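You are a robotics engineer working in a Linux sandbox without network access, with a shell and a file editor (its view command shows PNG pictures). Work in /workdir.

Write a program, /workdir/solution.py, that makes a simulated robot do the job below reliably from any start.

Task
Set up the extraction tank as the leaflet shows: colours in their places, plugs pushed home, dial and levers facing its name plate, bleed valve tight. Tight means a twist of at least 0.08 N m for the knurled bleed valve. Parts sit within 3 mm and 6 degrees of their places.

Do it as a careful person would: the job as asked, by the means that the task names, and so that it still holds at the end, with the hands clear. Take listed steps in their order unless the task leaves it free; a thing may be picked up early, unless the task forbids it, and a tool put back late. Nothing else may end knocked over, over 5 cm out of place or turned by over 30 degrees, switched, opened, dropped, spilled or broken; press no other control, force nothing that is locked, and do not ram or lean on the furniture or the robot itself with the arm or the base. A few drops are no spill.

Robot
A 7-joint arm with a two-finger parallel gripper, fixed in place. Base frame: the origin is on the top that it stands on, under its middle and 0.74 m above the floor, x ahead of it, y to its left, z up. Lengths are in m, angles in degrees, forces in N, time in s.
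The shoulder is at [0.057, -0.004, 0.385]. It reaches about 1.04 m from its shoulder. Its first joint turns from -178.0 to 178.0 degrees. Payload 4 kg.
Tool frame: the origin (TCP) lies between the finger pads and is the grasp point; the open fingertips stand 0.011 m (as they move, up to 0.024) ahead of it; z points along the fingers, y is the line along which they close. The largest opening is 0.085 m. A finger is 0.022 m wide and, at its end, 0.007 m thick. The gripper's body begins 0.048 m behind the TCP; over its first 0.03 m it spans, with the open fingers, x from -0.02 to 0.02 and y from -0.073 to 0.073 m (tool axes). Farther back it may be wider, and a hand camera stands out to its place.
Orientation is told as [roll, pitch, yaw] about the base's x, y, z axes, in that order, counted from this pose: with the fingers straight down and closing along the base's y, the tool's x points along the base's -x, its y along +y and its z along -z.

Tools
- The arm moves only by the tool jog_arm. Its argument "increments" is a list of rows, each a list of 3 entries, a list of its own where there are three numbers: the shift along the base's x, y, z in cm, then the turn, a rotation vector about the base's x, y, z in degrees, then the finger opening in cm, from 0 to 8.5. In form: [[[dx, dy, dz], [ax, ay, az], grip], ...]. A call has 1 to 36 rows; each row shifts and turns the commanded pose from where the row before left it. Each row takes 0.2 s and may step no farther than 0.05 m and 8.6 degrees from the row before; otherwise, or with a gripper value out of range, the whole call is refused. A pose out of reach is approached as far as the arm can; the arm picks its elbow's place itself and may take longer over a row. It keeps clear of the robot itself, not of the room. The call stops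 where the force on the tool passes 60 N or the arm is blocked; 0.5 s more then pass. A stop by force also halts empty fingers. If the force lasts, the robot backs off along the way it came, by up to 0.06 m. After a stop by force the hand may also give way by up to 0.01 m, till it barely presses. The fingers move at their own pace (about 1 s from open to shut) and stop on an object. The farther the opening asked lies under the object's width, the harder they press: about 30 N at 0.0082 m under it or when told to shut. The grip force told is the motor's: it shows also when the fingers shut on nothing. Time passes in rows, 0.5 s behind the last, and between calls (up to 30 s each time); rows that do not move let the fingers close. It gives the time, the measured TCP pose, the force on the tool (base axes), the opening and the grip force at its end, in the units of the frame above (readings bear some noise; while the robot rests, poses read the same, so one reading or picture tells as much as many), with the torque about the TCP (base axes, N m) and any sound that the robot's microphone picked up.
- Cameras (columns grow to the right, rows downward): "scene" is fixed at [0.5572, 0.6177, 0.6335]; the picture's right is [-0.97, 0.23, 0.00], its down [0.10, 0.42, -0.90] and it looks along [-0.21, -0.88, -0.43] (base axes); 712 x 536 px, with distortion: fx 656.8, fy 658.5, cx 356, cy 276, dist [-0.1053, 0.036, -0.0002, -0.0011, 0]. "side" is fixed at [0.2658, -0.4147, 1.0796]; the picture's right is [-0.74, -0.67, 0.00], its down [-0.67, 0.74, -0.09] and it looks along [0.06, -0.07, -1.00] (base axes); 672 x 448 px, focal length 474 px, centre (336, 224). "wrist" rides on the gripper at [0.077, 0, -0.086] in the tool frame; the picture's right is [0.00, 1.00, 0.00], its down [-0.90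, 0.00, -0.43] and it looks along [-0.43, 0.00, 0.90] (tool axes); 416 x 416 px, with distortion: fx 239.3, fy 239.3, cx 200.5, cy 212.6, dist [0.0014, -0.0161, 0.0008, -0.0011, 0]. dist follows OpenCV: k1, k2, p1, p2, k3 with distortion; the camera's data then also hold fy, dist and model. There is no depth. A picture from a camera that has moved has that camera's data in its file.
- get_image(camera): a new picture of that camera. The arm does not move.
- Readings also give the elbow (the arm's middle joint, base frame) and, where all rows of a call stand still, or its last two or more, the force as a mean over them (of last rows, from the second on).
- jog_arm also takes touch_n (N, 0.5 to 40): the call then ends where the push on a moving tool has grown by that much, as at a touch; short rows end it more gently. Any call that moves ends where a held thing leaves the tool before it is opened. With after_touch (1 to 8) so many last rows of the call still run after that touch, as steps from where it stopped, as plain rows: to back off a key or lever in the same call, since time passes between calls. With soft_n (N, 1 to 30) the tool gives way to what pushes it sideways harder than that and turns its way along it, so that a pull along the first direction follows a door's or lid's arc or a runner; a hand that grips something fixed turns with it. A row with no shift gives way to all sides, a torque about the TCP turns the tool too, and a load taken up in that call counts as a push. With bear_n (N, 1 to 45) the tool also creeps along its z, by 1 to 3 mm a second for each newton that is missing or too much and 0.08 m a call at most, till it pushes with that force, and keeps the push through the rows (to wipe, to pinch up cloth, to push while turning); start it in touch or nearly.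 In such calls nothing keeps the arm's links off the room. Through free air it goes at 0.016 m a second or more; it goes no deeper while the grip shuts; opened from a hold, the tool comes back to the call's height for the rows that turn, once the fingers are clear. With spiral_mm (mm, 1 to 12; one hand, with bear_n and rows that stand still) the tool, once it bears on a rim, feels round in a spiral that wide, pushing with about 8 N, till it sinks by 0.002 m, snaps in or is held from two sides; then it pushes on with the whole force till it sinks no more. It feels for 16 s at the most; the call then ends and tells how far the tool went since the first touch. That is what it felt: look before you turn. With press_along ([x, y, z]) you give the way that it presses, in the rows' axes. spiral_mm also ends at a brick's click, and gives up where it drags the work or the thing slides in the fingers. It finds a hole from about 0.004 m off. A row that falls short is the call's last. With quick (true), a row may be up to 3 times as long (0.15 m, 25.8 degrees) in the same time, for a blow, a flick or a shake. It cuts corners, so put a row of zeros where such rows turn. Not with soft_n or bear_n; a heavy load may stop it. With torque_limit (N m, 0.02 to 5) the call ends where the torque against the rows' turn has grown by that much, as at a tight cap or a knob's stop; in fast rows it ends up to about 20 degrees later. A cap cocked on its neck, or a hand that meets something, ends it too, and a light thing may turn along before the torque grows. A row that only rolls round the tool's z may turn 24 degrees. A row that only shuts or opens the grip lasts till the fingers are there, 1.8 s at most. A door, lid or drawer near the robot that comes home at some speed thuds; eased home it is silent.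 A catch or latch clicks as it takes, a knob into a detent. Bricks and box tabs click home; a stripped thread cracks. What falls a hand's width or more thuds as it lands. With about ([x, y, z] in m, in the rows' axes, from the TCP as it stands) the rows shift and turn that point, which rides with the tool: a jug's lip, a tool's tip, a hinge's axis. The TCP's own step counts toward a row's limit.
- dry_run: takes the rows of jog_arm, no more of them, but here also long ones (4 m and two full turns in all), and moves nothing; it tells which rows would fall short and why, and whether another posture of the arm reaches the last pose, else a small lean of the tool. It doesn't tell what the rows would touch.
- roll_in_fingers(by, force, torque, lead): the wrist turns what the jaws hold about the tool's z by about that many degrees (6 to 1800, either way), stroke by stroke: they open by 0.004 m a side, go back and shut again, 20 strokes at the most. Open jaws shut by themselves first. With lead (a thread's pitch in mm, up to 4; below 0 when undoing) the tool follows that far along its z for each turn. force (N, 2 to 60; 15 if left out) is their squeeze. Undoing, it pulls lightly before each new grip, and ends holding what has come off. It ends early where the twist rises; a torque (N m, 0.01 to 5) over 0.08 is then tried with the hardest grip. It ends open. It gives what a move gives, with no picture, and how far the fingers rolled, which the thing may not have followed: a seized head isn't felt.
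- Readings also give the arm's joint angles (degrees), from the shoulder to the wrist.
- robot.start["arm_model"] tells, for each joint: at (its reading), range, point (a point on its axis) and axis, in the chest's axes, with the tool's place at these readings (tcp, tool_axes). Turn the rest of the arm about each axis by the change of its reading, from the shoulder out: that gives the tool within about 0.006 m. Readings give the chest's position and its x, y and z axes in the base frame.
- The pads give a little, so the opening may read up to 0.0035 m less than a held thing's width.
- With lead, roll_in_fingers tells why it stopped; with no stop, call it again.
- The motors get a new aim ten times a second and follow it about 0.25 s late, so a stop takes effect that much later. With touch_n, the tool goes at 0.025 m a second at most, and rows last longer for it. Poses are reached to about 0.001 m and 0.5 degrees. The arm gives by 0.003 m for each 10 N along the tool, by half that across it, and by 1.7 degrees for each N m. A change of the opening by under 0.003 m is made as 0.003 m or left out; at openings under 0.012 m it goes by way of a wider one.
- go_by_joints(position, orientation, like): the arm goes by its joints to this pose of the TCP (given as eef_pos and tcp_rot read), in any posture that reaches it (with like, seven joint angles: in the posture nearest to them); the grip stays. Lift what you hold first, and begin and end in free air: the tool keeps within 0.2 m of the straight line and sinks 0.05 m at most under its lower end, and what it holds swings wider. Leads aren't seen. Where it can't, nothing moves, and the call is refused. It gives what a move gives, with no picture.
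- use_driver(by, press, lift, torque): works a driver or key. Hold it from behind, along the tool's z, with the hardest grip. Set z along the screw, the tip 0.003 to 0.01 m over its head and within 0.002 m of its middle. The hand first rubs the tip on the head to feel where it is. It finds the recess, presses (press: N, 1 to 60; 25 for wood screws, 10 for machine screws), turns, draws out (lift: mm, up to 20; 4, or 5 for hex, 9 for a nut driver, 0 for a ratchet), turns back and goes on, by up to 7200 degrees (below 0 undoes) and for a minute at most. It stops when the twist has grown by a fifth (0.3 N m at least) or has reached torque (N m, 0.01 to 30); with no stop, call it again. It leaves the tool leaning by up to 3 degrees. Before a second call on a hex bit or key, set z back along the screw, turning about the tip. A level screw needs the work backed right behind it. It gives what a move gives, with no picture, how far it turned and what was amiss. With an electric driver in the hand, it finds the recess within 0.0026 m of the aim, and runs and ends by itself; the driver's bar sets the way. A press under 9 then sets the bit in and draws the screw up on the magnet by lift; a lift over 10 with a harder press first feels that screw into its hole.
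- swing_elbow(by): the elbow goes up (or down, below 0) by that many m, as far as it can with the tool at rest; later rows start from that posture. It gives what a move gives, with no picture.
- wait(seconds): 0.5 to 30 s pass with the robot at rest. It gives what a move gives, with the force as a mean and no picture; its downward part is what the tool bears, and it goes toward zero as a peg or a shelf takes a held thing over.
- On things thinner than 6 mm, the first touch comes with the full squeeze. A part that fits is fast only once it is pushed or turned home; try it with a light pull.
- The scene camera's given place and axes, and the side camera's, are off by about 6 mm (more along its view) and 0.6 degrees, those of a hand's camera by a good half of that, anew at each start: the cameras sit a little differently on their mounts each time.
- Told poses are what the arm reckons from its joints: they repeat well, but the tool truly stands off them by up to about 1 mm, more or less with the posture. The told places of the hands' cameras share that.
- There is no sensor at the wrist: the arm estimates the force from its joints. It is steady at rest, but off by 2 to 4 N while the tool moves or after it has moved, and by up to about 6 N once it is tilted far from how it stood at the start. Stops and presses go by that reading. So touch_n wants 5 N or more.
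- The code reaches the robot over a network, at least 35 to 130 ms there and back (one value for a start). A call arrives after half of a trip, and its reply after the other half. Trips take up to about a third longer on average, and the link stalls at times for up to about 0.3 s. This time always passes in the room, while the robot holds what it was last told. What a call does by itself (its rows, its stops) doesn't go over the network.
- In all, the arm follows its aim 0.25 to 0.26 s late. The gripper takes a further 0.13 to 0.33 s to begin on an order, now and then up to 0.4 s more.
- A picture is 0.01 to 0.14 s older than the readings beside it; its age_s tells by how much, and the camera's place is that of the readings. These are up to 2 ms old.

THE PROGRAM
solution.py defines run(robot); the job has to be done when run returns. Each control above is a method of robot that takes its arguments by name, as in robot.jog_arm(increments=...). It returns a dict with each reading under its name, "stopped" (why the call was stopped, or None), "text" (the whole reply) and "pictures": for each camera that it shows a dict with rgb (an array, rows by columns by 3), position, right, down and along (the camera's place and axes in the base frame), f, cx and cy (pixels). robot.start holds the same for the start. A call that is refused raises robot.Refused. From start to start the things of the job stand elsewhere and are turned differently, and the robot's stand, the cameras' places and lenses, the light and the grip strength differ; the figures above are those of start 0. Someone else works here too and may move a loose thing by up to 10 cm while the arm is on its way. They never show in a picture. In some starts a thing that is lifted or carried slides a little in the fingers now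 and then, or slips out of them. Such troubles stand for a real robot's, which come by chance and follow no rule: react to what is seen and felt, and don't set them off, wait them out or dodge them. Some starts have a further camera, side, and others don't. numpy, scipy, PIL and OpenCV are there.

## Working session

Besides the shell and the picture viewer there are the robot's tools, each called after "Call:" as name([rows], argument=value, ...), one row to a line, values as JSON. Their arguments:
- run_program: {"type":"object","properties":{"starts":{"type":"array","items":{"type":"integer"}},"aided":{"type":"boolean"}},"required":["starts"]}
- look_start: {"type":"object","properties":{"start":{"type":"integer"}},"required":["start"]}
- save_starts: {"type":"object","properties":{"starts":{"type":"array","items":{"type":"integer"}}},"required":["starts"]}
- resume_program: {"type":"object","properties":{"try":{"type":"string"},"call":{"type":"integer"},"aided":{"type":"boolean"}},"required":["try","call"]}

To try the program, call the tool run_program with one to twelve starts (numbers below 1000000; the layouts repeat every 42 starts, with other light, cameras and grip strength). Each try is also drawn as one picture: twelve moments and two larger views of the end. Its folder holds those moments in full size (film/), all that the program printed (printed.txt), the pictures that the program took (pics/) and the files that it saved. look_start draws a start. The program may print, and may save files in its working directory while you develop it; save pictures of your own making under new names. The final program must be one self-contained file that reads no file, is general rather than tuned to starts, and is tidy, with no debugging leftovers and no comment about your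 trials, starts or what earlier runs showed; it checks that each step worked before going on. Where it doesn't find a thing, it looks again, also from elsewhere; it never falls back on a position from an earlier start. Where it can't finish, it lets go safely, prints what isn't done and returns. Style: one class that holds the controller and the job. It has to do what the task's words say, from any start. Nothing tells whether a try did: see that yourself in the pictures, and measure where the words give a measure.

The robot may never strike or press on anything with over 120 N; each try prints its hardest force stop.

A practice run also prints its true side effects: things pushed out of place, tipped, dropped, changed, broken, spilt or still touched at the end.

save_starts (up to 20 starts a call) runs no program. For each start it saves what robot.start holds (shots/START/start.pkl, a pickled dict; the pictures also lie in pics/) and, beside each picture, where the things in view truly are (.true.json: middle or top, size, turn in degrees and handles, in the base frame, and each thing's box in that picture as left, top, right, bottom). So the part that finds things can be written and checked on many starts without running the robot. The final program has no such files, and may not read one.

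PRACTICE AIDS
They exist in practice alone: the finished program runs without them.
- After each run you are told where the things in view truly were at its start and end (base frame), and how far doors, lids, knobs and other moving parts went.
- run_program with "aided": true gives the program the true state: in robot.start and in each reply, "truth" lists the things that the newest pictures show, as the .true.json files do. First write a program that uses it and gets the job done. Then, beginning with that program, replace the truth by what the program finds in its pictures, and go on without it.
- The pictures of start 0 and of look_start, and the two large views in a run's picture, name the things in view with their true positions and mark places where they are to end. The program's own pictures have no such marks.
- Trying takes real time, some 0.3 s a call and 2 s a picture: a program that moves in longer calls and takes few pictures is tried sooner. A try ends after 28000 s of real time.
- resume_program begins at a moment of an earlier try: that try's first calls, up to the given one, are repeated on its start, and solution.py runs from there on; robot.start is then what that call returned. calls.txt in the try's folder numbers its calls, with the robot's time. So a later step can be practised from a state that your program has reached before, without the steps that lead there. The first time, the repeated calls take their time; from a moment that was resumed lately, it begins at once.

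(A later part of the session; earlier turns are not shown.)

```bash
cd /workdir; cat src/c_parts.py src/c_plan.py
```

```text
# ---------------------------------------------------------------- the robot's and the job's shapes (mm)

def attitudes(*groups):
    """Rotations in which a body may rest, from groups of (yaw step, tip angle, rolls)."""
    return np.concatenate([
        (turn(EZ, np.arange(0, 360, step))[:, None] @ turn(EX, tip) @ turn(EZ, np.array(rolls))).reshape(-1, 3, 3)
        for step, tip, rolls in groups])


def halo(x, y, colour="table"):
    """Patches of the ground's colour round a body."""
    return [(p, EZ * x * y / 15, colour) for a, b in rim_lines(x, y, 0) for p in stations(a, b, 25)]


def hold(width, contacts, closing=None, cost=0, flat=False, firm=True):
    """A way to grip: the points midway between the pads, and the closing line (None: any across z).

    A flat hold is for a part that lies down; a firm one is fit for pushing a plug home.
    """
    return SimpleNamespace(width=width * MM, contacts=np.array(contacts, float) * MM, closing=closing, cost=cost,
                           flat=flat, firm=firm and not flat)


def bar(width, length, z0, z1):
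    return hold(width, field(np.arange(-length, length + 1, 4), 0, np.arange(z0, z1, 1.5)), EY)


def shank(width, z0, z1):
    return hold(width, stations((0, 0, z0), (0, 0, z1), 1))


def lengthwise(length, radius):
    return hold(length, field(*[np.linspace(-0.7, 0.7, 5) * radius] * 2, length / 2), EZ, 10)


def small(**details):
    return shape(**{"slack": np.array([5, 5, 5, 15, 15, 15]), "round": True, "small": True,
                    "twofold": False, "shy": (), **details})


def large(**details):
    return shape(**{"slack": np.array([20, 20, 0.01, 0.01, 0.01, 10]), "round": False, "small": False,
                    "twofold": False, "shy": (), "rests": attitudes((20, 0, [0])), "pitch": 4, **details})


def tumbled(body):
    """A large body as it is searched for after a fall: at any height, and tipped."""
    rests = attitudes((20, 0, [0]), *[(30, tip, [0, 90, 180, 270]) for tip in (20, 45)])
    return SimpleNamespace(**{**vars(body), "rests": rests, "heights": np.arange(20, 115, 15),
                              "slack": np.array([12, 12, 12, 12, 12, 12])})


def tube(colour):
    return small(
        rods=[post(9, 0, 50, "grey"), post(9.02, 30, 48.2, colour)], holes=[(0, 0, 2, 50, 8)],
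        mark=(colour, [0, 0, 39], 7), heights=np.arange(9, 50, 7), foot=9 * MM, berths=[9], berth_depth=18,
        rests=attitudes((360, 0, [0]), (20, 90, [0]), (45, 60, [0]), (45, 105, [0])),
        holds=[shank(18, 3, 50), lengthwise(50, 9)])


def cartridge(colour):
    return small(
        rods=[post(2.85, 0, 9, "white"), post(9.25, 12, 69.8, "white"), post(9.3, 42.8, 64.8, colour),
              post(11.1, 69.8, 71)], holes=[(0, 0, 35, 71, 8)],
        mark=(colour, [0, 0, 54], 7), heights=np.arange(10, 75, 7), foot=3 * MM, berths=[9.3], berth_depth=18,
        rests=attitudes((360, 0, [0]), (60, 15, [0]), (20, 88, [0]), (30, 70, [0]), (30, 106, [0])),
        holds=[shank(18.6, 13, 68), lengthwise(71, 2)])


def leaflet():
    """The sheet, in a frame that leans back with it, and the room behind it."""
    lean = turn(EX, 63.3)
    return large(
        lines=[line for edges in ((-210, 210, 0, 297), (77, 195, 14, 85)) for line in box_lines((*edges, 0, 0))[:4]],
        glass=[(-212, 212, 0, 299, -150, 0.5)], rests=attitudes((20, 63.3, [0])),
        patches=[((x, y, 0), 1000 * EZ, "grey") for x in (-195, -70, 65, 203) for y in (7, 40, 90, 180)]
        + [((x, y, 0), 1000 * EZ, "teal") for x in (85, 110, 136, 160, 187) for y in (22, 72)]
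        + [([x, -15, 0] @ lean, 1000 * EZ @ lean, "table") for x in np.linspace(-200, 200, 15)],
        mark=("teal", [136, 50, 0], 20), heights=[45])


ROW = (-46, 0, 46)
COLOURS = ("red", "yellow", "blue")
STOPCOCK = small(
    rods=[post(2.8, 0, 9, "white"), post(7.45, 9, 35, "white"), ((0, -6, 20.3), (0, -11.4, 20.3), 3.3, None)],
    boxes=[(-1.6, 1.6, -19, -11.4, 12, 29.8, "orange")], holes=[(0, 0, 26, 35, 3)], round=False,
    mark=("orange", [0, -15, 21], 5), heights=np.arange(3, 40, 5), foot=3 * MM, berths=[3, 4.5], berth_depth=11,
    rests=attitudes((30, 0, [0]), (24, 90, [-75, 75, -130, 130])),
    holds=[shank(14.9, 9, 35), hold(26.4, stations((0, -5.8, 12), (0, -5.8, 30), 1), EY, 10, firm=False), lengthwise(35, 2)]
    + [hold(26, stations((s * 2.4, -6.6, 12), (s * 2.4, -6.6, 30), 0.5), turn(EZ, -s * 18) @ EY, -4, flat=True) for s in (-1, 1)])
GAUGE = small(
    rods=[post(3.7, 0, 10.3), post(6.7, 10.3, 18.3), post(3.8, 18.3, 26),
          ((0, -9.8, 46), (0, 9.8, 46), 20.7, "black"), ((0, -10, 46), (0, -9.8, 46), 19.5, "white")],
    patches=[(r * n + z * EZ, 40 * (n - EZ), "yellow") for r, z in ((3.7, 6), (6.7, 14))
             for n in turn(EZ, np.arange(0, 360, 45)) @ EX], shy=("white", "yellow"),
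    mark=("black", [0, 0, 46], 12), heights=[11, 20, 30, 45, 55], foot=4.5 * MM, berths=[4.5], berth_depth=11, round=False,
    rests=attitudes((30, 0, [0]), (30, 88, [0, 180]), (45, 40, [0, 180]), (30, 100, [-90, 90])),
    holds=[hold(19.8, field(np.arange(-12, 13, 4), 0, np.arange(32, 64, 2)), EY)]
    + [hold(41.4, stations((0, -9, 46), (0, 9, 46), 1), turn(EY, roll) @ EX, 6 + abs(roll) / 4) for roll in (0, -25, 25, -50, 50)])
VALVE = small(
    rods=[post(4.5, 0, 16), post(12.6, 16, 29, "yellow")],
    mark=("yellow", [0, 0, 23], 8), heights=[6, 13, 22, 32], foot=4.8 * MM, berths=[4.5], berth_depth=11,
    rests=attitudes((360, 0, [0]), (360, 180, [0]), (30, 70, [0]), (30, 90, [0])), holds=[shank(25.4, 16, 29)])
TANK = large(
    boxes=[(-88, 88, -50, 50, 0, 9.5, "grey")], lines=rim_lines(88, 50, 72) + rim_lines(80, 42, 72),
    glass=[(-88, 88, y, y + 8, 9, 72) for y in (-50, 42)] + [(x, x + 8, -50, 50, 9, 72) for x in (-88, 80)],
    patches=halo(98, 60), mark=("grey", [0, 0, 9], 20), heights=[9], twofold=True)
RACK = large(
    boxes=[(-79, 79, -41, 41, 0, 3.5, "white"), (-66, 66, -16, 16, 3.5, 30, "white")],
    holes=[(x, 0, 4, 30, 9.8) for x in ROW], mark=("white", [0, 0, 15], 14), heights=[21],
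    patches=halo(89, 51, "tinted") + [((x, 0, 30.1), 100 * EZ, "black") for x in ROW],
    slack=np.array([20, 20, 4, 2, 2, 10]), twofold=True, holds=[bar(32, 40, 5, 30)])
LID = large(
    boxes=[(-88, 88, -50, 50, 8, 16, "teal"), (-62, 62, -13, 13, 16, 30, "teal")], glass=[(-79, 79, -41, 41, 0, 8)],
    rods=[post(9.7, 16, 30, "yellow", x, 33) for x in (-66, 66)], mark=("teal", [0, 0, 20], 20), heights=[26],
    holes=[(x, 0, 21, 30, 3.4) for x in ROW] + [(-66, 33, 19, 30, 5.3), (66, 33, 19, 30, 5.6)],
    slack=np.array([20, 20, 4, 2, 2, 10]), holds=[bar(26, 32, 17, 30)])
BOARD = large(
    boxes=[(-85, 85, -120, 120, 0, 6, "grey"), (-72, 72, -105, 50, 6, 20, "grey"), (-72, 72, 64, 106, 6, 24, "grey")],
    holes=[(x, y, 11, 20, 3.5) for x in (-50, 0, 50) for y in (28, -25)]
    + [(x, 85, 6, 24, 10) for x in (-50, 0, 50)] + [(x, -85, 9, 20, 5) for x in (-40, 40)],
    patches=halo(95, 130), mark=("grey", [0, 0, 15], 25), heights=[15])
STAND = large(boxes=[(-200, 143, -118, 235, 0, 118, "grey")], pitch=200,
              rods=[post(60, 0, 290), post(30, 0, 1200, x=-50, y=175)])
FINGERS = large(
    lines=[(np.multiply(a, [1, s, 1]), np.multiply(b, [1, s, 1])) for s in (-1, 1) for a, b in (
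        ((-10, 42.47, 6), (-10, 42.47, -22)), ((-7, 42.82, 10), (7, 42.82, 10)), ((10.5, 44, 7.68), (10.5, 49, 7.68)),
        ((11, 44.49, 6), (11, 44.49, -23)), ((11, 49.54, 7), (11, 49.54, -23)), ((11, 45, -26.5), (11, 49, -26.5)))],
    patches=[((0, 0, 0), EZ, "grey")], pitch=1)
WALL = large(boxes=[(-1500, 1500, 220, 1000, 0, 2000, "grey")], pitch=1000)
UNSEEN = large(boxes=[(-1500, 1500, -1500, 1500, 0, 270, "grey")], pitch=1000)
LARGE_THINGS = {"leaflet": leaflet(), "board": BOARD, "tank": TANK, "lid": LID, "rack": RACK}
SMALL_THINGS = {**{f"{c} cartridge": cartridge(c) for c in COLOURS}, "gauge": GAUGE, "valve": VALVE,
                **{f"{c} tube": tube(c) for c in COLOURS}, **{f"stopcock {k}": STOPCOCK for k in (1, 2, 3)}}
BODIES = {**LARGE_THINGS, **SMALL_THINGS}


# ---------------------------------------------------------------- choosing grips

WIDE = 0.085
FREE = 0.024          # round the hand while it travels
GAP = 4 * MM          # between a pad and a part while the fingers go round it
SNUG = [0.1, 0.2, 0.2, 0.2, 0.1, 0.2]     # slack of a part's pose in the fingers
LOST = 0.33           # a held part that shows no better than this has moved in the fingers
PECKS = np.concatenate([radius * turn(EZ, np.arange(0, 360, step)) @ EX
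                        for radius, step in ((0, 360), (1.9 * MM, 60), (3.7 * MM, 36))])


@lru_cache(None)
def finger_planes(width):
    """The faces (blocks, 6, 4) of the finger on the tool's +y side."""
    planes = [np.unique(ConvexHull(block).equations.round(7), axis=0) for block in hand_blocks(width)[1:10:2]]
    return np.array([np.resize(p, (6, 4)) for p in planes], np.float32)


def hand_room(poses, width, things):
    """How near the hand comes to the things at each of many poses; it may come nearer to the table."""
    width = round(width, 3)
    balls = placed(hand_balls(width), poses).astype(np.float32)
    room = np.minimum(clearance(balls, things, False), clearance(balls, []) + GAP)
    edges = [carry(t.T, t.body.points[::2 if t.body.small else 1]) for t in things
             if np.linalg.norm(poses[:, :3, 3] - middle_of(t), axis=1).min() < t.body.size + 0.06]
    if edges:
        local = carry(inverse(poses).astype(np.float32), np.concatenate(edges).astype(np.float32))
        local[..., 1] = np.abs(local[..., 1])
        near = np.all(np.abs(local - [0, width / 2 + 0.015, -0.02]) < [0.022, 0.028, 0.052], -1)
        planes = finger_planes(width)
        depth = np.einsum("nk,bfk->nbf", local[near], planes[..., :3]) + planes[..., 3]
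        np.minimum.at(room, np.nonzero(near)[0], depth.max(2).min(1))
    return room


def above_table(poses, width):
    """The tool poses, raised as far as it takes to keep the fingertips off the table."""
    lowest = carry(poses, hand_blocks(width)[:4].reshape(-1, 3))[..., 2].min(-1)
    return shifted(poses, np.maximum(-lowest, 0)[..., None] * EZ)


def grips(thing, hold):
    """Tool poses in a thing's frame that take it by a hold as it lies, and how poor each grip is."""
    down = -thing.T[2, :3]
    if hold.closing is not None:
        lines = np.array([hold.closing, -hold.closing])
    else:
        lines = turn(EZ, np.arange(0, 360, 15)) @ (EX if stands(thing) else unit(np.cross(EZ, down)))
    lines = lines[np.abs(lines @ down) < (0.55 if stands(thing) else 0.25 if hold.flat else 0.35)]
    if hold.flat:
        lines = unit(lines - np.outer(lines @ down, down))[:2 * (abs(down[2]) < 0.15)]
    if not len(lines):
        return np.zeros((0, 4, 4)), np.zeros(0)
    plumb = -EZ if stands(thing) else down
    ahead = plumb - (lines @ plumb)[:, None] * lines
    tilts = np.arange(-60, 61, 15 if thing.body.small else 5)
    R = (axes(ahead, np.cross(lines, ahead))[:, None] @ turn(EY, tilts)).reshape(-1, 1, 1, 3, 3)
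    tip, centre = finger_reach(hold.width), hold.contacts.mean(0)
    anchors = hold.contacts[spread_out(hold.contacts, -np.linalg.norm(hold.contacts - centre, axis=1),
                                       (3.5 if thing.body.small else 7.5) * MM, 24)]
    depths = np.array([-1, 2, 4, 7, 11, 16] if thing.body.small else [1, 3, 5, 7]) * MM
    offsets = field(np.array([0, -7, 7] if hold.closing is EZ else [0]) * MM, 0, tip - depths)
    poses = frame(R, anchors[:, None] - (R @ offsets[..., None])[..., 0]).reshape(-1, 4, 4)
    poses = inverse(thing.T) @ above_table(thing.T @ poses, hold.width)
    keys = np.c_[poses[:, :3, 3] / (2 * MM), poses[:, :3, 1:3].reshape(-1, 6) * 50]
    poses = poses[np.unique(keys.round(), axis=0, return_index=True)[1]]
    local = carry(inverse(poses).astype(np.float32), hold.contacts.astype(np.float32))
    inside = np.minimum(np.minimum(0.011 - np.abs(local[..., 0]), tip - local[..., 2]), local[..., 2] - tip + 0.03)
    share = (inside > 0.5 * MM) / np.maximum((inside > 0.5 * MM).sum(1, keepdims=True), 1)
    pinch = share @ hold.contacts
    length = np.sqrt(12 * np.maximum(share @ np.sum(hold.contacts ** 2, 1) - np.sum(pinch ** 2, 1), 0))
    local = carry(inverse(poses).astype(np.float32), thing.body.points[::8].astype(np.float32))
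    buried = np.max((tip - local[..., 2]) * (np.abs(local[..., 0]) < 0.014), 1)
    costs = (hold.cost + 1.2 * np.maximum(17 - length / MM, 0) + 2 * np.maximum(5.5 - inside.max(1) / MM, 0)
             + (0.06 if thing.body.small else 0.25) * np.linalg.norm(pinch - thing.body.middle, axis=1) / MM
             + 0.4 * np.maximum(buried / MM - 24, 0)
             + 0.3 * np.abs(between(poses[:, :3, 1], down) - 90) * (not stands(thing)))
    sure = (length > min(3.5 * MM, np.ptp(hold.contacts, axis=0).max())) & (inside.max(1) > 3.2 * MM)
    return poses[sure], costs[sure]


def tightness(room):
    """The cost of little room for the hand; without room it is past all others."""
    return np.where(room > 0.4 * MM, 4 * np.maximum(GAP - 0.2 * MM - room, 0) / MM + np.maximum(8 - room / MM, 0) / 4, 999)


def awkwardness(arm, poses, weight):
    """The cost of leaning the tool; out of reach it is past all others."""
    tilt = between(poses[..., :3, 2], -EZ)
    return np.where(in_reach(arm, poses) & (tilt < 77), weight * tilt + 0.3 * np.maximum(tilt - 48, 0), 999)


def make_site(base, frames, depth=0.0, sinks=0.0, costs=0.0, push=False, screwed=False):
    """Where a thing may go: poses in the frame of a base (or the robot's), each so deep in a hole.

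    A thing that has found the hole sinks below its rim by more than sinks under a light touch.
    """
    frames = np.reshape(frames, (-1, 4, 4))
    return SimpleNamespace(base=base, frames=frames, depth=depth, sinks=sinks, costs=np.zeros(len(frames)) + costs,
                           push=push, screwed=screwed)


def goals_of(site):
    return site.frames if site.base is None else site.base.T @ site.frames


def all_round(frames, step=15):
    return (np.reshape(frames, (-1, 1, 4, 4)) @ frame(turn(EZ, np.arange(0, 360, step)))).reshape(-1, 4, 4)


def room_to_take(thing, picks, width, others):
    """The least room that the hand has as it comes down round a thing to each of many poses."""
    opening = width + 2 * GAP
    room = hand_room(picks, opening, [thing, *others])
    for rise, opening, things in ((0, width + MM, [thing]), (0.015, opening, others), (0.035, opening, others)):
        ok = room > 0
        if ok.any():
            found = hand_room(shifted(picks[ok], rise * EZ), opening, things)
            room[ok] = np.minimum(room[ok], found if rise else np.sign(found))
    return room


def promising(totals, worst, test):
    """Pairs of a grip and a goal with their costs, sampled so as to avoid grips and goals that test badly."""
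    totals, doubts, found = totals.copy(), np.random.default_rng(0).uniform(0, 3, totals.shape), []
    for _ in range(5):
        first = np.argsort(totals + doubts, axis=None)[:50]
        i, j = np.unravel_index(first[totals.flat[first] < worst], totals.shape)
        if len(i):
            costs = test(i, j)
            found += zip(totals[i, j] + costs, i, j)
            totals[i, j] = 999
            for row in np.unique(i):
                doubts[row] += min(costs[i == row].min(), 10) / 2
            for column in np.unique(j):
                doubts[:, column] += min(costs[j == column].min(), 10) / 4
    return sorted(found)


def best_move(arm, thing, site, others, worst, strain):
    """The best way to take a thing to a site with room for the hand, or None if all cost more than the worst.

    A thing that is held keeps its grip. strain gives the cost of the arm's posture at a tool pose.
    """
    goals, best, held = goals_of(site), None, thing.in_hand is not None
    for hold in [thing.hold] if held else thing.body.holds:
        poses, costs = (inverse(thing.in_hand)[None], np.zeros(1)) if held else grips(thing, hold)
        costs = costs + awkwardness(arm, thing.T @ poses, 0.05) + 30 * (site.push and not hold.firm)
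        if site.screwed:
            costs[between(poses[:, :3, 2], -EZ) + np.linalg.norm(poses[:, :2, 3], axis=1) / MM > 1 + 4 * held] = 999
        keep = np.argsort(costs)[:min(np.sum(costs < worst), 300000 // len(goals))]
        poses, picks = poses[keep], thing.T @ poses[keep]
        places = goals @ poses[:, None]
        turned = 3 - np.einsum("nmij,nij->nm", places[..., :3, :3], picks[:, :3, :3])
        pairs = costs[keep, None] + site.costs + awkwardness(arm, places, 0.15) + 0.7 * turned
        order, strains = np.argsort(pairs.min(1, initial=999))[:2400], {}
        for chunk in np.split(order, np.arange(40, len(order), 40)):
            chunk = chunk[pairs[chunk].min(1, initial=999) < worst - 3]
            if not len(chunk):
                break
            totals = pairs[chunk]
            if not held:
                totals += tightness(room_to_take(thing, picks[chunk], hold.width, others))[:, None]
            for cost, i, j in promising(totals, worst - 1, lambda i, j: tightness(
                    hand_room(places[chunk[i], j], hold.width + GAP, others))):
                i = chunk[i]
                if cost < worst - 1 and i not in strains:
                    strains[i] = 0 if held else strain(picks[i])
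                if cost + strains.get(i, 999) < worst - 1:
                    cost += strains[i] + strain(places[i, j])
                    if cost < worst:
                        best = SimpleNamespace(thing=thing, hold=hold, grip=poses[i], site=site, goal=j, cost=cost)
                        worst = cost
    return best


def best_shove(arm, thing, others, strain):
    """How to turn a bar that lies across the arm's way by one of its ends: the hand's opening, pose and stroke."""
    hold, best, worst = thing.body.holds[0], None, 900
    holds = grips(thing, hold)[0]
    holds = holds[between(holds[:, :3, 2], -EZ) < 41]
    tilt, bearing, yaw = field(np.arange(0, 61, 10), [-20, 0, 20], [-20, 0, 20, 160, 180, 200]).T
    ahead = heading(thing.T[:3, 3] - arm.shoulder)
    R = turn(EZ, ahead + bearing) @ turn(EY, -tilt) @ turn(EZ, yaw) @ DOWN
    tips = carry(frame(R), hand_blocks(0)[:2].reshape(-1, 3))
    lowest = tips[np.arange(len(R)), tips[..., 2].argmin(1)]
    for end, side, angle in field([-1, 1], [-1, 1], [12, 25]):
        pivot = frame(p=[-end * 0.038, 0, 0])
        moved = thing.T @ pivot @ frame(turn(EZ, -end * side * angle)) @ inverse(pivot)
        stroke = -side * (0.088 * np.tan(np.radians(angle)) + 0.02) * thing.T[:3, 1]
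        starts = frame(R, spot(thing.T, [end * 0.048, side * (hold.width / 2 + 0.02), 0.021]) - lowest)
        room = np.minimum(hand_room(starts, 0, [thing, *others]), hand_room(shifted(starts, stroke), 0, others))
        costs = tightness(room) + np.maximum(awkwardness(arm, starts, 0.2), awkwardness(arm, shifted(starts, stroke), 0.2))
        costs += 500 * stretch(arm, moved @ holds).min() - 3000 * min(
            clearance(placed(body_balls(thing.body), moved[None]), others, False)[0], 0)
        for k in np.argsort(costs)[:6]:
            cost = costs[k] + strain(starts[k])
            if cost < worst:
                best, worst = (0, starts[k], stroke), cost
    return best


def best_rake(arm, thing, others, strain, top):
    """How to draw a small thing out of a tight spot with the inside of a finger: the hand's opening, pose and stroke."""
    points, centre, best, worst = carry(thing.T, thing.body.points[::3]), middle_of(thing), None, 900
    tilt, aside, height = field(np.arange(-40, 41, 20), np.array([-9, 0, 9]) * MM, np.arange(0.5, 14, 1.6) * MM).T
    for way in turn(EZ, np.arange(0, 360, 15)) @ EX:
        stroke, across = 0.028 * way, np.cross(EZ, way)
        moved = shifted(thing.T, np.linspace(0, 0.9, 5)[:, None] * stroke)
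        spare = np.minimum(clearance(placed(body_balls(thing.body), moved), others, False), 0.02)
        if spare.min() < spare[0] - 2 * MM or spare[-1] < spare[0] + 6 * MM or inset(top, centre + stroke) < 0.04:
            continue
        for opening, side, _ in field([0.05, WIDE], [-1, 1], 0):
            R, tip = axes(-EZ, side * across) @ turn(EY, tilt), finger_reach(opening)
            poses = frame(R, centre + aside[:, None] * across - tip * R[..., 2])
            lowest = carry(poses, hand_blocks(opening)[:4].reshape(-1, 3))[..., 2].min(1)
            poses = shifted(poses, (points[:, 2].min() + height - lowest)[:, None] * EZ)
            local = carry(inverse(poses), points)
            depth = np.where(np.abs(local[..., 0]) < 0.012, tip - local[..., 2], 0)
            rear = np.where(depth > 0, (points - centre) @ way, 0).min(1)
            starts = shifted(poses, (rear - 2.5 * MM + opening / 2)[:, None] * way)
            room = np.min([hand_room(shifted(starts, rise * EZ), opening, [thing, *others]) for rise in (0, 0.015)]
                          + [hand_room(shifted(starts, share * stroke), opening, others) for share in (0.5, 1)], 0)
            costs = (tightness(room) + awkwardness(arm, starts, 0.2) + 999 * (depth.max(1) < 5 * MM)
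                     + 500 * np.abs(aside) + 2000 * np.maximum(height, 4 * MM) - 1000 * spare[-1])
            cost = costs.min() + (strain(starts[costs.argmin()]) if costs.min() < worst else 0)
            if cost < worst:
                best, worst = (opening, starts[costs.argmin()], stroke), cost
    return best
```

```bash
cd /workdir; cat dev/t25.py; cat dev/t28.py; grep -n "grip 272" -B8 -A22 runs/039_start160/log.txt | cut -c1-170
```

```text
exec(open('/workdir/dev/lib2.py').read())
rows=[]
for spec in sys.argv[1:]:
    run,*ns=spec.split(':'); ims=[]; g=None
    for n in map(int,ns):
        v=shot(run,n,maps=False); name=v.state['held']; t=v.things[name]
        if g is None:
            t.T=v.tool@t.in_hand; fit(t,[v],[],[0.1,0.2,0.2,0.2,0.1,0.2],(2,2),axes(t.T[:3,2],v.tool[:3,1])); g=imprint(t,v,[]); h=inverse(v.tool)@t.T
            c0=spot(inverse(v.tool),middle_of(t))
            ims.append(overlay(v,[t],spot(v.tool,c0),80,280,gamma=1))
        ims.append(label(overlay(v,[],spot(v.tool,c0),80,280,gamma=1),'%d'%n))
    ims.append(overlay(v,[make_thing(g,v.tool@h)],spot(v.tool,c0),80,280,gamma=1))
    rows.append(np.hstack(ims))
cv2.imwrite('viz/a.png',np.vstack(rows))
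"""t28.py RUN:pic:name[:half] ... : thing as believed after the picture"""
exec(open('/workdir/dev/lib2.py').read())
ims=[]
for s in sys.argv[1:]:
    run,n,name,*h=s.split(':'); n=max(c for c in calls(run) if c<=int(n)); v=shot(run,n); th=after(run,n); t=th[name]
    low=carry(t.T,t.body.points)[:,2].min()
    ims.append(label(overlay(v,[t],middle_of(t),int(h[0]) if h else 70,320,gamma=0.8),'%s %d low %.1f'%(run[-7:],n,low/MM)))
while len(ims)%4 and len(ims)>4: ims.append(0*ims[0])
cv2.imwrite('viz/a.png',np.vstack([np.hstack(ims[k:k+4]) for k in range(0,len(ims),4)]))
285-  search 265 stopcock 3 2 False  
286-  confirm 265 stopcock 3 2 True 0.97 
287- choose gauge  -> lid cost 3.4 w19.8 pick2 place0 cam- tip [-0.  0. 44.]
288-  confirm 267 gauge 3 True 1.01 
289-    268 610s jog_ [0. 0. 0.]  p [494.6 -15.1 127.9] F [-3.1  1.6  2.3] M [-26. -40.  -7.] w28.0 g0 mF: [-3.23, 1.58, 2.25]
290-    269 611s jog_ [  1.    0.4 -35. ]  p [495.8 -14.   92.9] F [-2.9  1.   0.3] M [-12. -32.  -3.] w28.0 g0 
291-    270 613s jog_ [  0.4   0.2 -15. ] touch=10 p [496.  -14.5  77.6] F [-2.8  1.8  2.9] M [-28. -32.  -4.] w28.0 g0 
292-    271 614s jog_ [0. 0. 0.]  p [495.9 -14.5  78.1] F [-2.4  1.1  3.6] M [-15. -34.  -6.] w19.9 g31 mF: [-2.6, 1.43, 3.29]
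293:  grip 272 32 
294- take True
295-    273 616s jog_ [-0.2 -0.1 12. ]  p [495.7 -14.5  90. ] F [-3.2  1.4  0.7] M [-21. -35.  -8.] w19.9 g31 
296-    274 617s jog_ [-0.3 -0.3 23. ]  p [495.1 -14.4 113.1] F [-3.3  0.3  0.2] M [  3. -33.  -8.] w19.9 g31 
297-    275 618s jog_ [ 0.   0.  75.6]  p [495.4 -14.4 188.5] F [-2.8  2.5  1.2] M [-30. -27.  -7.] w19.9 g31 
298-  touch_up lid [0.6 0. ] sup 0.80 
299-    279 626s jog_ [ 0.  0. -6.]  p [ 439.3 -199.5  184.1] F [-2.2  1.4  2.5] M [-30. -28.   5.] w19.9 g31 
300-  load 280 0.51 slid [4.3 0.2 2.9] [ 0.3  7.3 -0.3] 
301-  touch_up lid [-0.4 -0. ] sup 0.80 
302-SNAP 280 lower cpu 166
303-  goal [ 438.7 -199.1  156.3]
304-    281 627s jog_ [0.  0.  3.2]  p [ 439.2 -199.5  187.1] F [-2.2  0.7  3.1] M [ -7. -27.  -4.] w19.9 g31 
305-    282 628s jog_ [-0.1  0.6 -4. ]  p [ 438.5 -199.   183.6] F [-1.  -0.2  1.9] M [ 7. -8.  0.] w19.9 g31 
306-    283 628s jog_ [ 0.2 -0.1 -2. ]  p [ 439.1 -199.3  181.1] F [-1.6 -0.6  1.6] M [ 12. -11.   0.] w19.9 g31 
307-    284 631s jog_ [  0.    0.  -26.5] touch=8 p [ 439.5 -199.4  169.7] F [-3.8  0.5  2.9] M [ -9. -43.   9.] w19.9 g30 stop 9: TOUCH
308-  peck 13.4
309-    285 632s jog_ [ 0.   0.  17.1]  p [ 439.7 -198.9  186.7] F [-2.4  0.8  0.9] M [ -7. -27.  -1.] w19.9 g30 
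310-  load 286 0.58 slid [0. 0. 0.] [0. 0. 0.] 
311-    287 633s jog_ [ 1.1  0.3 -4. ]  p [ 440.7 -199.   182.9] F [-3.   0.9  0.9] M [ -7. -29.   5.] w19.9 g31 
312-    288 634s jog_ [-0.1 -0.1 -2. ]  p [ 439.9 -199.1  181. ] F [-2.9  0.6  1.6] M [  2. -27.   7.] w19.9 g31 
313-    289 636s jog_ [  0.    0.  -26.5] touch=8 p [ 440.5 -199.2  169.7] F [-2.5  0.5  2.7] M [  0. -26.  16.] w19.9 g30 stop 9: TOUCH
314-  peck 13.4
315-    290 637s jog_ [ 0.   0.  17.1]  p [ 440.  -199.   187.1] F [-1.5  2.5  2.8] M [-34. -15.  -1.] w19.9 g31 
```

```bash
cd /workdir; OMP_NUM_THREADS=1 python dev/t25.py 039_start160:272:280:286:463 2>&1 | tail -3; OMP_NUM_THREADS=1 python dev/t25.py 039_start160:272:280:286:462 2>&1 | tail -3
```

```text
    v=shot(run,n,maps=False); name=v.state['held']; t=v.things[name]
  File "<string>", line 52, in shot
FileNotFoundError: [Errno 2] No such file or directory: '/workdir/runs/039_start160/v/0463.pkl'
```

View /workdir/viz/a.png

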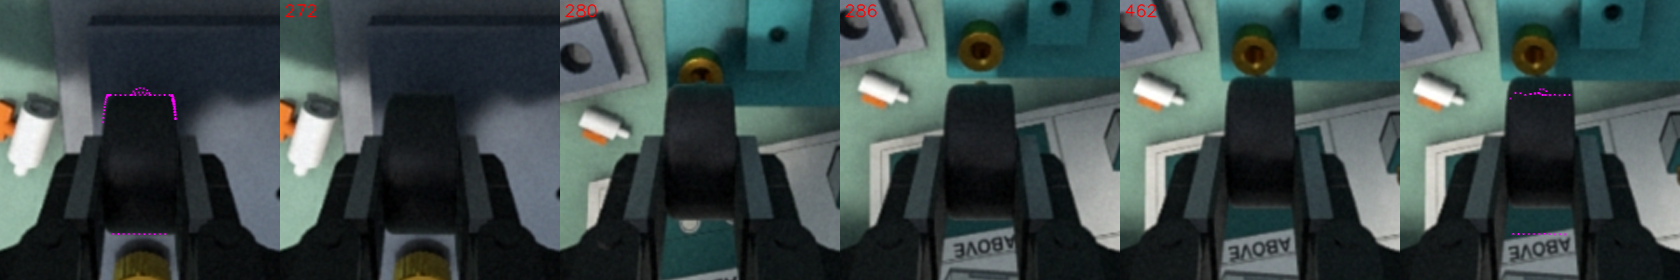

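```bash
cd /workdir; for s in 161 127; do awk '/install gauge/,/install valve/' runs/039_start$s/log.txt | grep -v "^    " | grep -v "search\|touch_up\|confirm.*\(stop\|tube\|cart\|valve\)" | cut -c1-120 | awk '/peck/{printf "%s ",$2; next}{print}' | head -50; echo ======; done
```

```text
SNAP 296 install gauge cpu 174
SNAP 296 locate gauge cpu 174
  confirm 300 gauge 2 True 0.92 
 choose gauge  -> board cost 31.6 w41.4 pick61 place35 cam- tip [ 0.   3.5 40.3]
  confirm 303 gauge 3 True 0.90 
  grip 308 134 
 take True
  load 314 0.74 slid [0. 0. 0.] [0. 0. 0.] 
SNAP 314 lower cpu 193
  goal [425.8 391.   70.8]
7.5   load 319 0.72 slid [0. 0. 0.] [0. 0. 0.] 
7.4 7.2 7.4 7.2 7.0 7.0   load 344 0.52 slid [0. 0. 0.] [0. 0. 0.] 
7.0 6.5 6.1 6.1 5.3 4.2 3.7 3.1 2.5 2.2   load 385 0.47 slid [-1.9 -0.  -2.6] [-0.1  0.1 -0.1] 
 put False
SNAP 385 locate board cpu 194
  confirm 390 board 2 True 1.06 
 choose gauge  -> board cost 6.4 w41.4 pick1 place35 cam- tip [ 0.   3.4 36.2]
  load 393 0.53 slid [0. 0. 0.] [0. 0. 0.] 
SNAP 393 lower cpu 199
  goal [426.1 391.1  67.5]
4.1   load 398 0.47 slid [0. 0. 0.] [0. 0. 0.] 
3.5 2.8 2.6 2.6 2.0 2.1   load 423 0.45 slid [0. 0. 0.] [0. 0. 0.] 
2.2 2.0 2.0 1.9 1.3  put True
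SNAP 446 locate gauge cpu 199
  confirm 453 gauge 2 False 0.33 
 HUNT gauge
SNAP 464 locate gauge cpu 216
  confirm 468 gauge 2 True 0.95 
SNAP 468 locate gauge cpu 228
  confirm 472 gauge 2 True 0.98 
 choose gauge  -> board cost 34.7 w41.4 pick30 place60 cam+ tip [-0.   1.  40.4]
  confirm 474 gauge 3 True 0.99 
  grip 479 221 
 take True
  load 485 0.86 slid [0. 0. 0.] [0. 0. 0.] 
SNAP 485 lower cpu 248
  goal [394.5 397.8  64.8]
-1.3  put True
SNAP 492 locate gauge cpu 248
  confirm 497 gauge 2 True 0.92 
 choose gauge  -> lid cost 3.0 w19.8 pick3 place0 cam+ tip [-0.  0. 44.]
  confirm 499 gauge 3 True 0.95 
  grip 504 25 
 take True
  load 512 0.52 slid [0. 0. 0.] [0. 0. 0.] 
SNAP 512 lower cpu 270
  goal [623.5 368.7 153.4]
1.1  put True
SNAP 522 locate gauge cpu 270
  confirm 527 gauge 2 True 0.89 
======
SNAP 309 install gauge cpu 149
SNAP 309 locate gauge cpu 149
  confirm 314 gauge 2 True 1.04 
 choose gauge  -> board cost 38.0 w41.4 pick61 place46 cam- tip [ 2.3 -1.  41.1]
  confirm 317 gauge 3 True 0.98 
  grip 322 163 
 take True
  load 328 0.82 slid [0. 0. 0.] [0. 0. 0.] 
SNAP 328 lower cpu 160
  goal [414.4 398.1  69.7]
7.6   load 333 0.82 slid [0. 0. 0.] [0. 0. 0.] 
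7.5 7.5 7.2 7.4 7.4 7.4   load 358 0.76 slid [0. 0. 0.] [0. 0. 0.] 
7.5 7.5 6.8 -2.0  put True
SNAP 377 locate gauge cpu 161
  confirm 383 gauge 2 True 0.94 
 choose gauge  -> lid cost 4.3 w19.8 pick1 place0 cam- tip [ 4. -0. 44.]
  confirm 385 gauge 3 True 1.02 
  grip 390 27 
 take True
  load 398 0.66 slid [0. 0. 0.] [0. 0. 0.] 
SNAP 398 lower cpu 173
  goal [651.7 398.9 153. ]
1.0  put True
SNAP 409 locate gauge cpu 173
  confirm 413 gauge 2 True 0.99 
 sits_at gauge True 0.97  yaw off 0.2
SNAP 413 install valve cpu 173
======
```

```bash
cd /workdir; OMP_NUM_THREADS=1 python dev/t28.py 039_start161:303:gauge 039_start161:308:gauge:90 039_start161:314:gauge:90 039_start161:344:gauge:90 039_start127:317:gauge 039_start127:322:gauge:90 039_start127:328:gauge:90 039_start127:358:gauge:90 2>&1 | tail -3; grep -A14 "SNAP 328 lower" runs/039_start127/log.txt | cut -c1-150;  grep -B7 -A3 "peck -2.0" runs/039_start127/log.txt | sed -n 1,60p | awk '/37[0-9] /' | cut -c1-150
```

```text
SNAP 328 lower cpu 160
  goal [414.4 398.1  69.7]
    329 707s jog_ [ 0.4 -0.9 -4. ]  p [414.7 398.1  92.6] F [-0.7  0.3  0.2] M [ 15.  -4. -12.] w42.5 g24 
    330 707s jog_ [-0.3  0.  -2. ]  p [413.5 397.5  90.6] F [-0.2  0.8 -0.3] M [  0.   6. -23.] w42.5 g25 
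    331 710s jog_ [  0.   0. -23.] touch=8 p [414.1 398.   77.3] F [ 0.7 -1.   1.7] M [ 16.  28. -22.] w42.5 g24 stop 11: TOUCH
  peck 7.6
    332 711s jog_ [ 0.   0.  19.4]  p [414.  397.8  96.2] F [-0.3  0.9 -1.1] M [-10.   7. -13.] w42.5 g25 
  load 333 0.82 slid [0. 0. 0.] [0. 0. 0.] 
    334 712s jog_ [ 2.2  0.1 -4. ]  p [416.6 398.1  92.7] F [-0.6 -0.2 -0.6] M [ 1. 11. -7.] w42.5 g25 
    335 713s jog_ [-0.3  0.  -2. ]  p [416.3 398.1  90.4] F [0.3 0.2 0.2] M [  4.  23. -11.] w42.5 g25 
    336 716s jog_ [  0.   0. -23.] touch=8 p [416.2 399.   77.2] F [-0.1  2.5  0.3] M [-14.  18. -27.] w42.5 g24 stop 11: TOUCH
  peck 7.5
    337 717s jog_ [ 0.   0.  19.5]  p [416.  398.5  96.7] F [ 0.3  1.6 -2.1] M [-36.   0. -14.] w42.5 g25 
    338 718s jog_ [-0.9  0.8 -4. ]  p [414.4 398.6  92.4] F [0.9 1.7 0.5] M [ -7.  20. -15.] w42.5 g24 
    339 719s jog_ [ 0.9  1.2 -2. ]  p [416.1 399.9  90.4] F [ 0.7  0.8 -0.3] M [-12.  14.  -3.] w42.5 g25 
    370 762s jog_ [ 0.   0.  20.2]  p [415.2 402.2  96.8] F [ 0.2  0.1 -0.5] M [-9.  6. 18.] w42.5 g24 
    371 763s jog_ [-2.2 -0.7 -4. ]  p [413.6 401.4  92.7] F [ 0.4  0.7 -1.1] M [-11.   2.  18.] w42.5 g25 
    372 764s jog_ [-0.3  0.2 -2. ]  p [412.6 400.4  90.6] F [ 1.   1.3 -1.3] M [-29.   5.   3.] w42.5 g24 
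    373 767s jog_ [  0.   0. -23.] touch=8 p [412.8 401.9  67.7] F [0.7 3.4 0.9] M [ -9. -25.  12.] w42.5 g24 
    374 768s jog_ [0. 0. 0.]  p [413.  401.1  67.6] F [-0.4  1.9  0.9] M [-17. -16.   3.] w49.9 g0 mF: [-0.23, 2.25, 0.87]
    375 769s jog_ [ 0.  0. 10.]  p [413.1 401.3  78.2] F [0.4 0.5 0.1] M [-15.  -5.   2.] w49.9 g0 
    376 770s jog_ [ 0.  0. 40.]  p [413.1 401.6 118.6] F [ 0.9  0.6 -1.9] M [-32.  -3.  -9.] w49.9 g0 
```

View /workdir/viz/a.png

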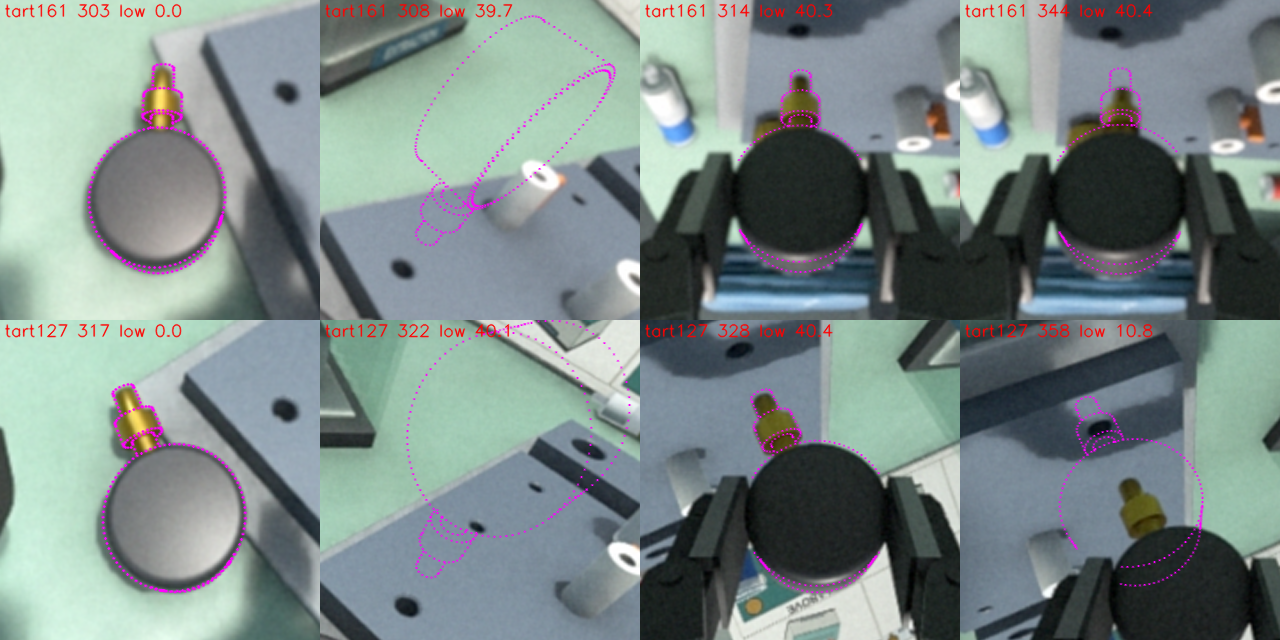

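```bash
cd /workdir; cat dev/lib2.py | cut -c1-260; cat src/b_fit.py
```

```text
import pickle,sys,glob,os,time
exec(open('/workdir/dev/lib.py').read())
exec(''.join(open(f).read() for f in sorted(glob.glob('/workdir/src/[d-f]*.py'))))
def job(run,n):
    d=state(run,n); j=TankJob.__new__(TankJob); j.chance=np.random.default_rng(0); j.things=things_of(d); j.dead_ends=[]; j.set_aside=[]; j.close_views=[]
    for k in ('mount','camera_offsets','cast','top','opening','aim','arm','tool','width','joints'): setattr(j,k,d[k])
    for k,v in d['extra'].items(): setattr(j,k,v)
    j.assembly=[j.things[n] for n in d['assembly']]; j.held=d['held'] and j.things[d['held']]
    return j
def P(*p): return frame(p=np.array(p)*MM)
def desc(m,t):
    if m is None: return 'none'
    t=m.thing; a=t.T@m.grip; b=goals_of(m.site)[m.goal]@m.grip
    return t.name+' > %s cost %.1f w%.1f pick%.0f place%.0f cam%s tip %s'%(m.site.base.name if m.site.base else 'ground',m.cost,m.hold.width/MM,between(a[:3,2],-EZ),between(b[:3,2],-EZ),'+' if b[2,0]>0 else '-',(spot(m.grip,[0,0,finger_reach(m.hold.width)])/MM
def job_at(run,n):
    d=pickle.load(open('/workdir/runs/%s/v/%04d.pkl'%(run,n),'rb'))['state']; last=state(run,snaps(run)[-1])
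    j=job(run,snaps(run)[-1]); j.things=things_of(d)
    for k in ('opening','aim','tool','width','joints'): setattr(j,k,d[k])
    j.assembly=[j.things[n] for n in d['assembly']]; j.held=d['held'] and j.things[d['held']]
    return j

# ---------------------------------------------------------------- fitting shapes to pictures

def hand_mask(lens, mount, width):
    """Pixels that the hand leaves free."""
    free = np.ones(lens.size[::-1], np.uint8)
    for block in hand_blocks(width)[:14]:
        local = carry(inverse(mount), block)
        local[:, 2] = np.maximum(local[:, 2], 0.02)
        corners = np.clip(local[:, :2] / local[:, 2:] * lens.f + lens.centre, -3000, 3000)
        cv2.fillConvexPoly(free, cv2.convexHull(corners.round().astype(np.int32)), 0)
    free[0] = free[int(0.83 * len(free)):] = free[:, [0, -1]] = 0
    return cv2.erode(free, np.ones((7, 7), np.uint8))


def make_view(picture, tool, mount, width):
    lens = lens_of(picture)
    return SimpleNamespace(lens=lens, tool=tool, T=tool @ mount, width=width, free=hand_mask(lens, mount, width),
                           image=cv2.GaussianBlur(picture["rgb"].astype(np.float32), (0, 0), 0.5))


def visible(view, thing, others, points):
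    """Which points (in the thing's frame) the view shows."""
    eye, world = view.T[:3, 3], carry(thing.T, points)
    local = (world - eye) @ view.T[:3, :3]
    seen = (local[:, 2] > 0.03) & (sample(view.free, to_pixels(view.lens, local)) > 0) & (world[:, 2] > -3 * MM)
    sight = unit(middle_of(thing) - eye)
    for other in [thing, *others]:
        off = np.cross(middle_of(other) - eye, sight)
        if seen.any() and off @ off < (other.body.size + 1.3 * thing.body.size) ** 2:
            back = inverse(other.T)
            seen[seen] = ~blocked(other.body, carry(back, world[seen]), spot(back, eye))
    return seen


def hidden(thing, others, eye):
    """Which of some points all over a thing the others hide from an eye."""
    points = carry(thing.T, thing.body.points[::12])
    behind = np.zeros(len(points), bool)
    for other in others:
        if np.linalg.norm(middle_of(other) - middle_of(thing)) < other.body.size + 0.08:
            behind |= blocked(other.body, carry(inverse(other.T), points), spot(inverse(other.T), eye))
    return behind


def nearest_edges(view, world, tangents, reach):
    """Searches across projected edges for the picture's own: offsets, normals and strengths."""
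    uv = project(view, world)
    t = project(view, world + tangents * MM) - uv
    foreshortened = np.linalg.norm(t, axis=1) / (view.lens.f[0] * MM / np.linalg.norm(world - view.T[:3, 3], axis=1))
    t = unit(t)
    n = t[:, ::-1] * [-1, 1]
    s = np.arange(-reach - 1.5, reach + 1.6, 0.5)
    line = uv[:, None] + s[:, None] * n[:, None]
    profile = sum(sample(view.image, line + k * t[:, None]) for k in (-0.8, 0, 0.8)) / 3
    step = profile[:, 3:] - profile[:, :-3]
    grey = step.mean(2)
    slope = np.sqrt(grey ** 2 + 4 * np.mean((step - grey[..., None]) ** 2, 2))
    slope /= profile.mean((1, 2))[:, None] + 25
    s = (np.arange(slope.shape[1]) * 0.5 - reach - 0.75)[1:-1]
    left, mid, right = slope[:, :-2], slope[:, 1:-1], slope[:, 2:]
    merit = np.minimum(mid, 0.35) ** 0.7 * np.exp(-(s / reach) ** 2) * ((mid >= left) & (mid > right))
    merit *= sample(view.free, line[:, 3:3 + len(s)]) > 0
    i, k = np.arange(len(uv)), merit.argmax(1)
    curve = np.minimum(left[i, k] - 2 * mid[i, k] + right[i, k], -1e-6)
    offset = s[k] + np.clip(0.25 * (left[i, k] - right[i, k]) / curve, -0.25, 0.25)
    strength = np.clip((mid[i, k] - 0.025) / 0.1, 0, 1) * (merit[i, k] > 0)
    return offset, n, strength, np.clip(foreshortened, 0, 1)


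def edge_rows(view, thing, others, reach):
    """Edge offsets of a thing in one view, and how they change with its pose and the camera's."""
    points, tangents = outline(thing.body, spot(inverse(thing.T), view.T[:3, 3]))
    seen = visible(view, thing, others, points)
    world = carry(thing.T, points[seen])
    offset, n, strength, share = nearest_edges(view, world, tangents[seen] @ thing.T[:3, :3].T, reach)
    local = (world - view.T[:3, 3]) @ view.T[:3, :3]
    m = np.c_[n, -np.sum(n * local[:, :2], 1) / local[:, 2]] * view.lens.f[0] / local[:, 2:]
    outer = m @ view.T[:3, :3].T
    return SimpleNamespace(offset=offset, strength=strength, share=share, seen=seen, normal=outer,
                           by_pose=np.c_[outer, np.cross(world - thing.T[:3, 3], outer)],
                           by_camera=-np.c_[m, np.cross(local, m)])


def trust(rows, reach):
    return rows.strength * rows.share / (1 + (rows.offset / (0.25 * reach + 0.15)) ** 2)


def nudged(T, step):
    return frame(Rotation.from_rotvec(step[3:]).as_matrix() @ T[:3, :3], T[:3, 3] + step[:3])


def fit(thing, views, others, slack, reaches=(5, 4, 3, 2, 2, 1.5), basis=np.eye(3), anchor=None):
    """Moves a thing onto its edges in the views.

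    slack gives how far it may stray from the anchor: three shifts (mm) and three turns (degrees)
    along the columns of basis.
    """
    anchor = thing.T if anchor is None else anchor
    B = np.kron(np.eye(2), basis)
    prior = B @ np.diag(1 / (np.array(slack) * ([MM] * 3 + [np.pi / 180] * 3)) ** 2) @ B.T
    for reach in reaches:
        rows = [edge_rows(view, thing, others, reach) for view in views]
        J, r = np.concatenate([q.by_pose for q in rows]), np.concatenate([q.offset for q in rows])
        w = np.concatenate([trust(q, reach) for q in rows]) / (0.4 * reach) ** 2
        strayed = np.r_[thing.T[:3, 3] - anchor[:3, 3], np.radians(rotvec(thing.T[:3, :3] @ anchor[:3, :3].T))]
        thing.T = nudged(thing.T, np.linalg.solve(J.T @ (J * w[:, None]) + prior, J.T @ (w * r) - prior @ strayed))


def support(thing, views, others, reach=2):
    """The share of a thing's visible edges that the pictures confirm within so many pixels."""
    rows = [edge_rows(view, thing, others, reach) for view in views]
    found = sum(np.sum(q.share * q.strength * np.exp(-(q.offset / (0.45 * reach)) ** 2)) for q in rows)
    return found / (sum(q.share.sum() for q in rows) + 10)


def imprint(thing, view, others):
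    """A body of those edges of a held thing that a view confirms and that would show a slide along the pads."""
    points, tangents = outline(thing.body, spot(inverse(thing.T), view.T[:3, 3]))
    rows = edge_rows(view, thing, others, 2.5)
    points = points[rows.seen] + (rows.normal * (rows.offset / np.sum(rows.normal ** 2, 1))[:, None]) @ thing.T[:3, :3]
    clear = (rows.strength * rows.share > 0.4) & (np.abs(unit(rows.normal) @ view.tool[:3, 1]) < 0.93)
    return SimpleNamespace(**{**vars(thing.body), "points": points[clear], "tangents": tangents[rows.seen][clear],
                              "boxes": [], "rods": []})


def slide_onto_edges(thing, view, shifts):
    """The thing, moved by that one of many shifts at which its edges fit the view best."""
    points = carry(thing.T, thing.body.points[::2])
    pixels = project(view, points + shifts[:, None])
    normals = unit(project(view, points + thing.body.tangents[::2] @ thing.T[:3, :3].T * MM) - project(view, points))
    normals = normals[:, ::-1] * [-1, 1]
    shade = np.log(view.image.mean(2) + 25)
    steps = np.abs(sample(shade, pixels + normals) - sample(shade, pixels - normals))
    found = []
    for k in spread_out(shifts, np.minimum(steps, 0.25).sum(1), 1.5 * MM, 12):
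        found.append(make_thing(thing.body, shifted(thing.T, shifts[k])))
        fit(found[-1], [view], [], [2, 2, 2, 0.01, 0.01, 0.01], (3, 2, 2))
    return max(found, key=lambda moved: support(moved, [view], []))


def calibrate(views, thing, mount, own_view, fingers):
    """How the camera sits on the hand, from views of a thing that stands still and a view of the fingers."""
    degree, start = np.pi / 180, thing.T
    spread = np.r_[[4 * MM] * 3, [0.6 * degree] * 3, [20 * MM] * 2, 0.1 * MM, [0.03 * degree] * 2, 5 * degree,
                   [0.15 * MM] * 3, [0.02 * degree] * 2, 0.3 * degree, ([0.7 * MM] * 3 + [0.07 * degree] * 3) * len(views)]
    x = np.zeros(len(spread))
    for wide in (10, 8, 6, 5, 4, 3, 2, 2, 1.5):
        H, g = np.diag(spread ** -2), -x * spread ** -2
        for k, view in enumerate([own_view, *views]):
            own, reach = np.arange(6) + 12 + 6 * k, wide if k else min(wide, 2.5)
            view.T = view.tool @ mount @ nudged(np.eye(4), x[:6] + x[own])
            rows = edge_rows(view, thing if k else fingers, [], reach)
            J, used = np.c_[rows.by_camera, rows.by_pose * (k > 0), rows.by_camera], np.r_[np.arange(12), own]
            weighted = J.T * trust(rows, reach) / (0.4 * reach) ** 2
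            H[np.ix_(used, used)] += weighted @ J
            g[used] += weighted @ rows.offset
        x += np.linalg.solve(H, g)
        thing.T = nudged(start, x[6:12])
    return mount @ nudged(np.eye(4), x[:6])
```

```bash
cd /workdir; OMP_NUM_THREADS=1 python dev/t25.py 039_start161:308:314:319 039_start127:322:328:333 2>&1 | tail -3
```

```text
(no output)
```

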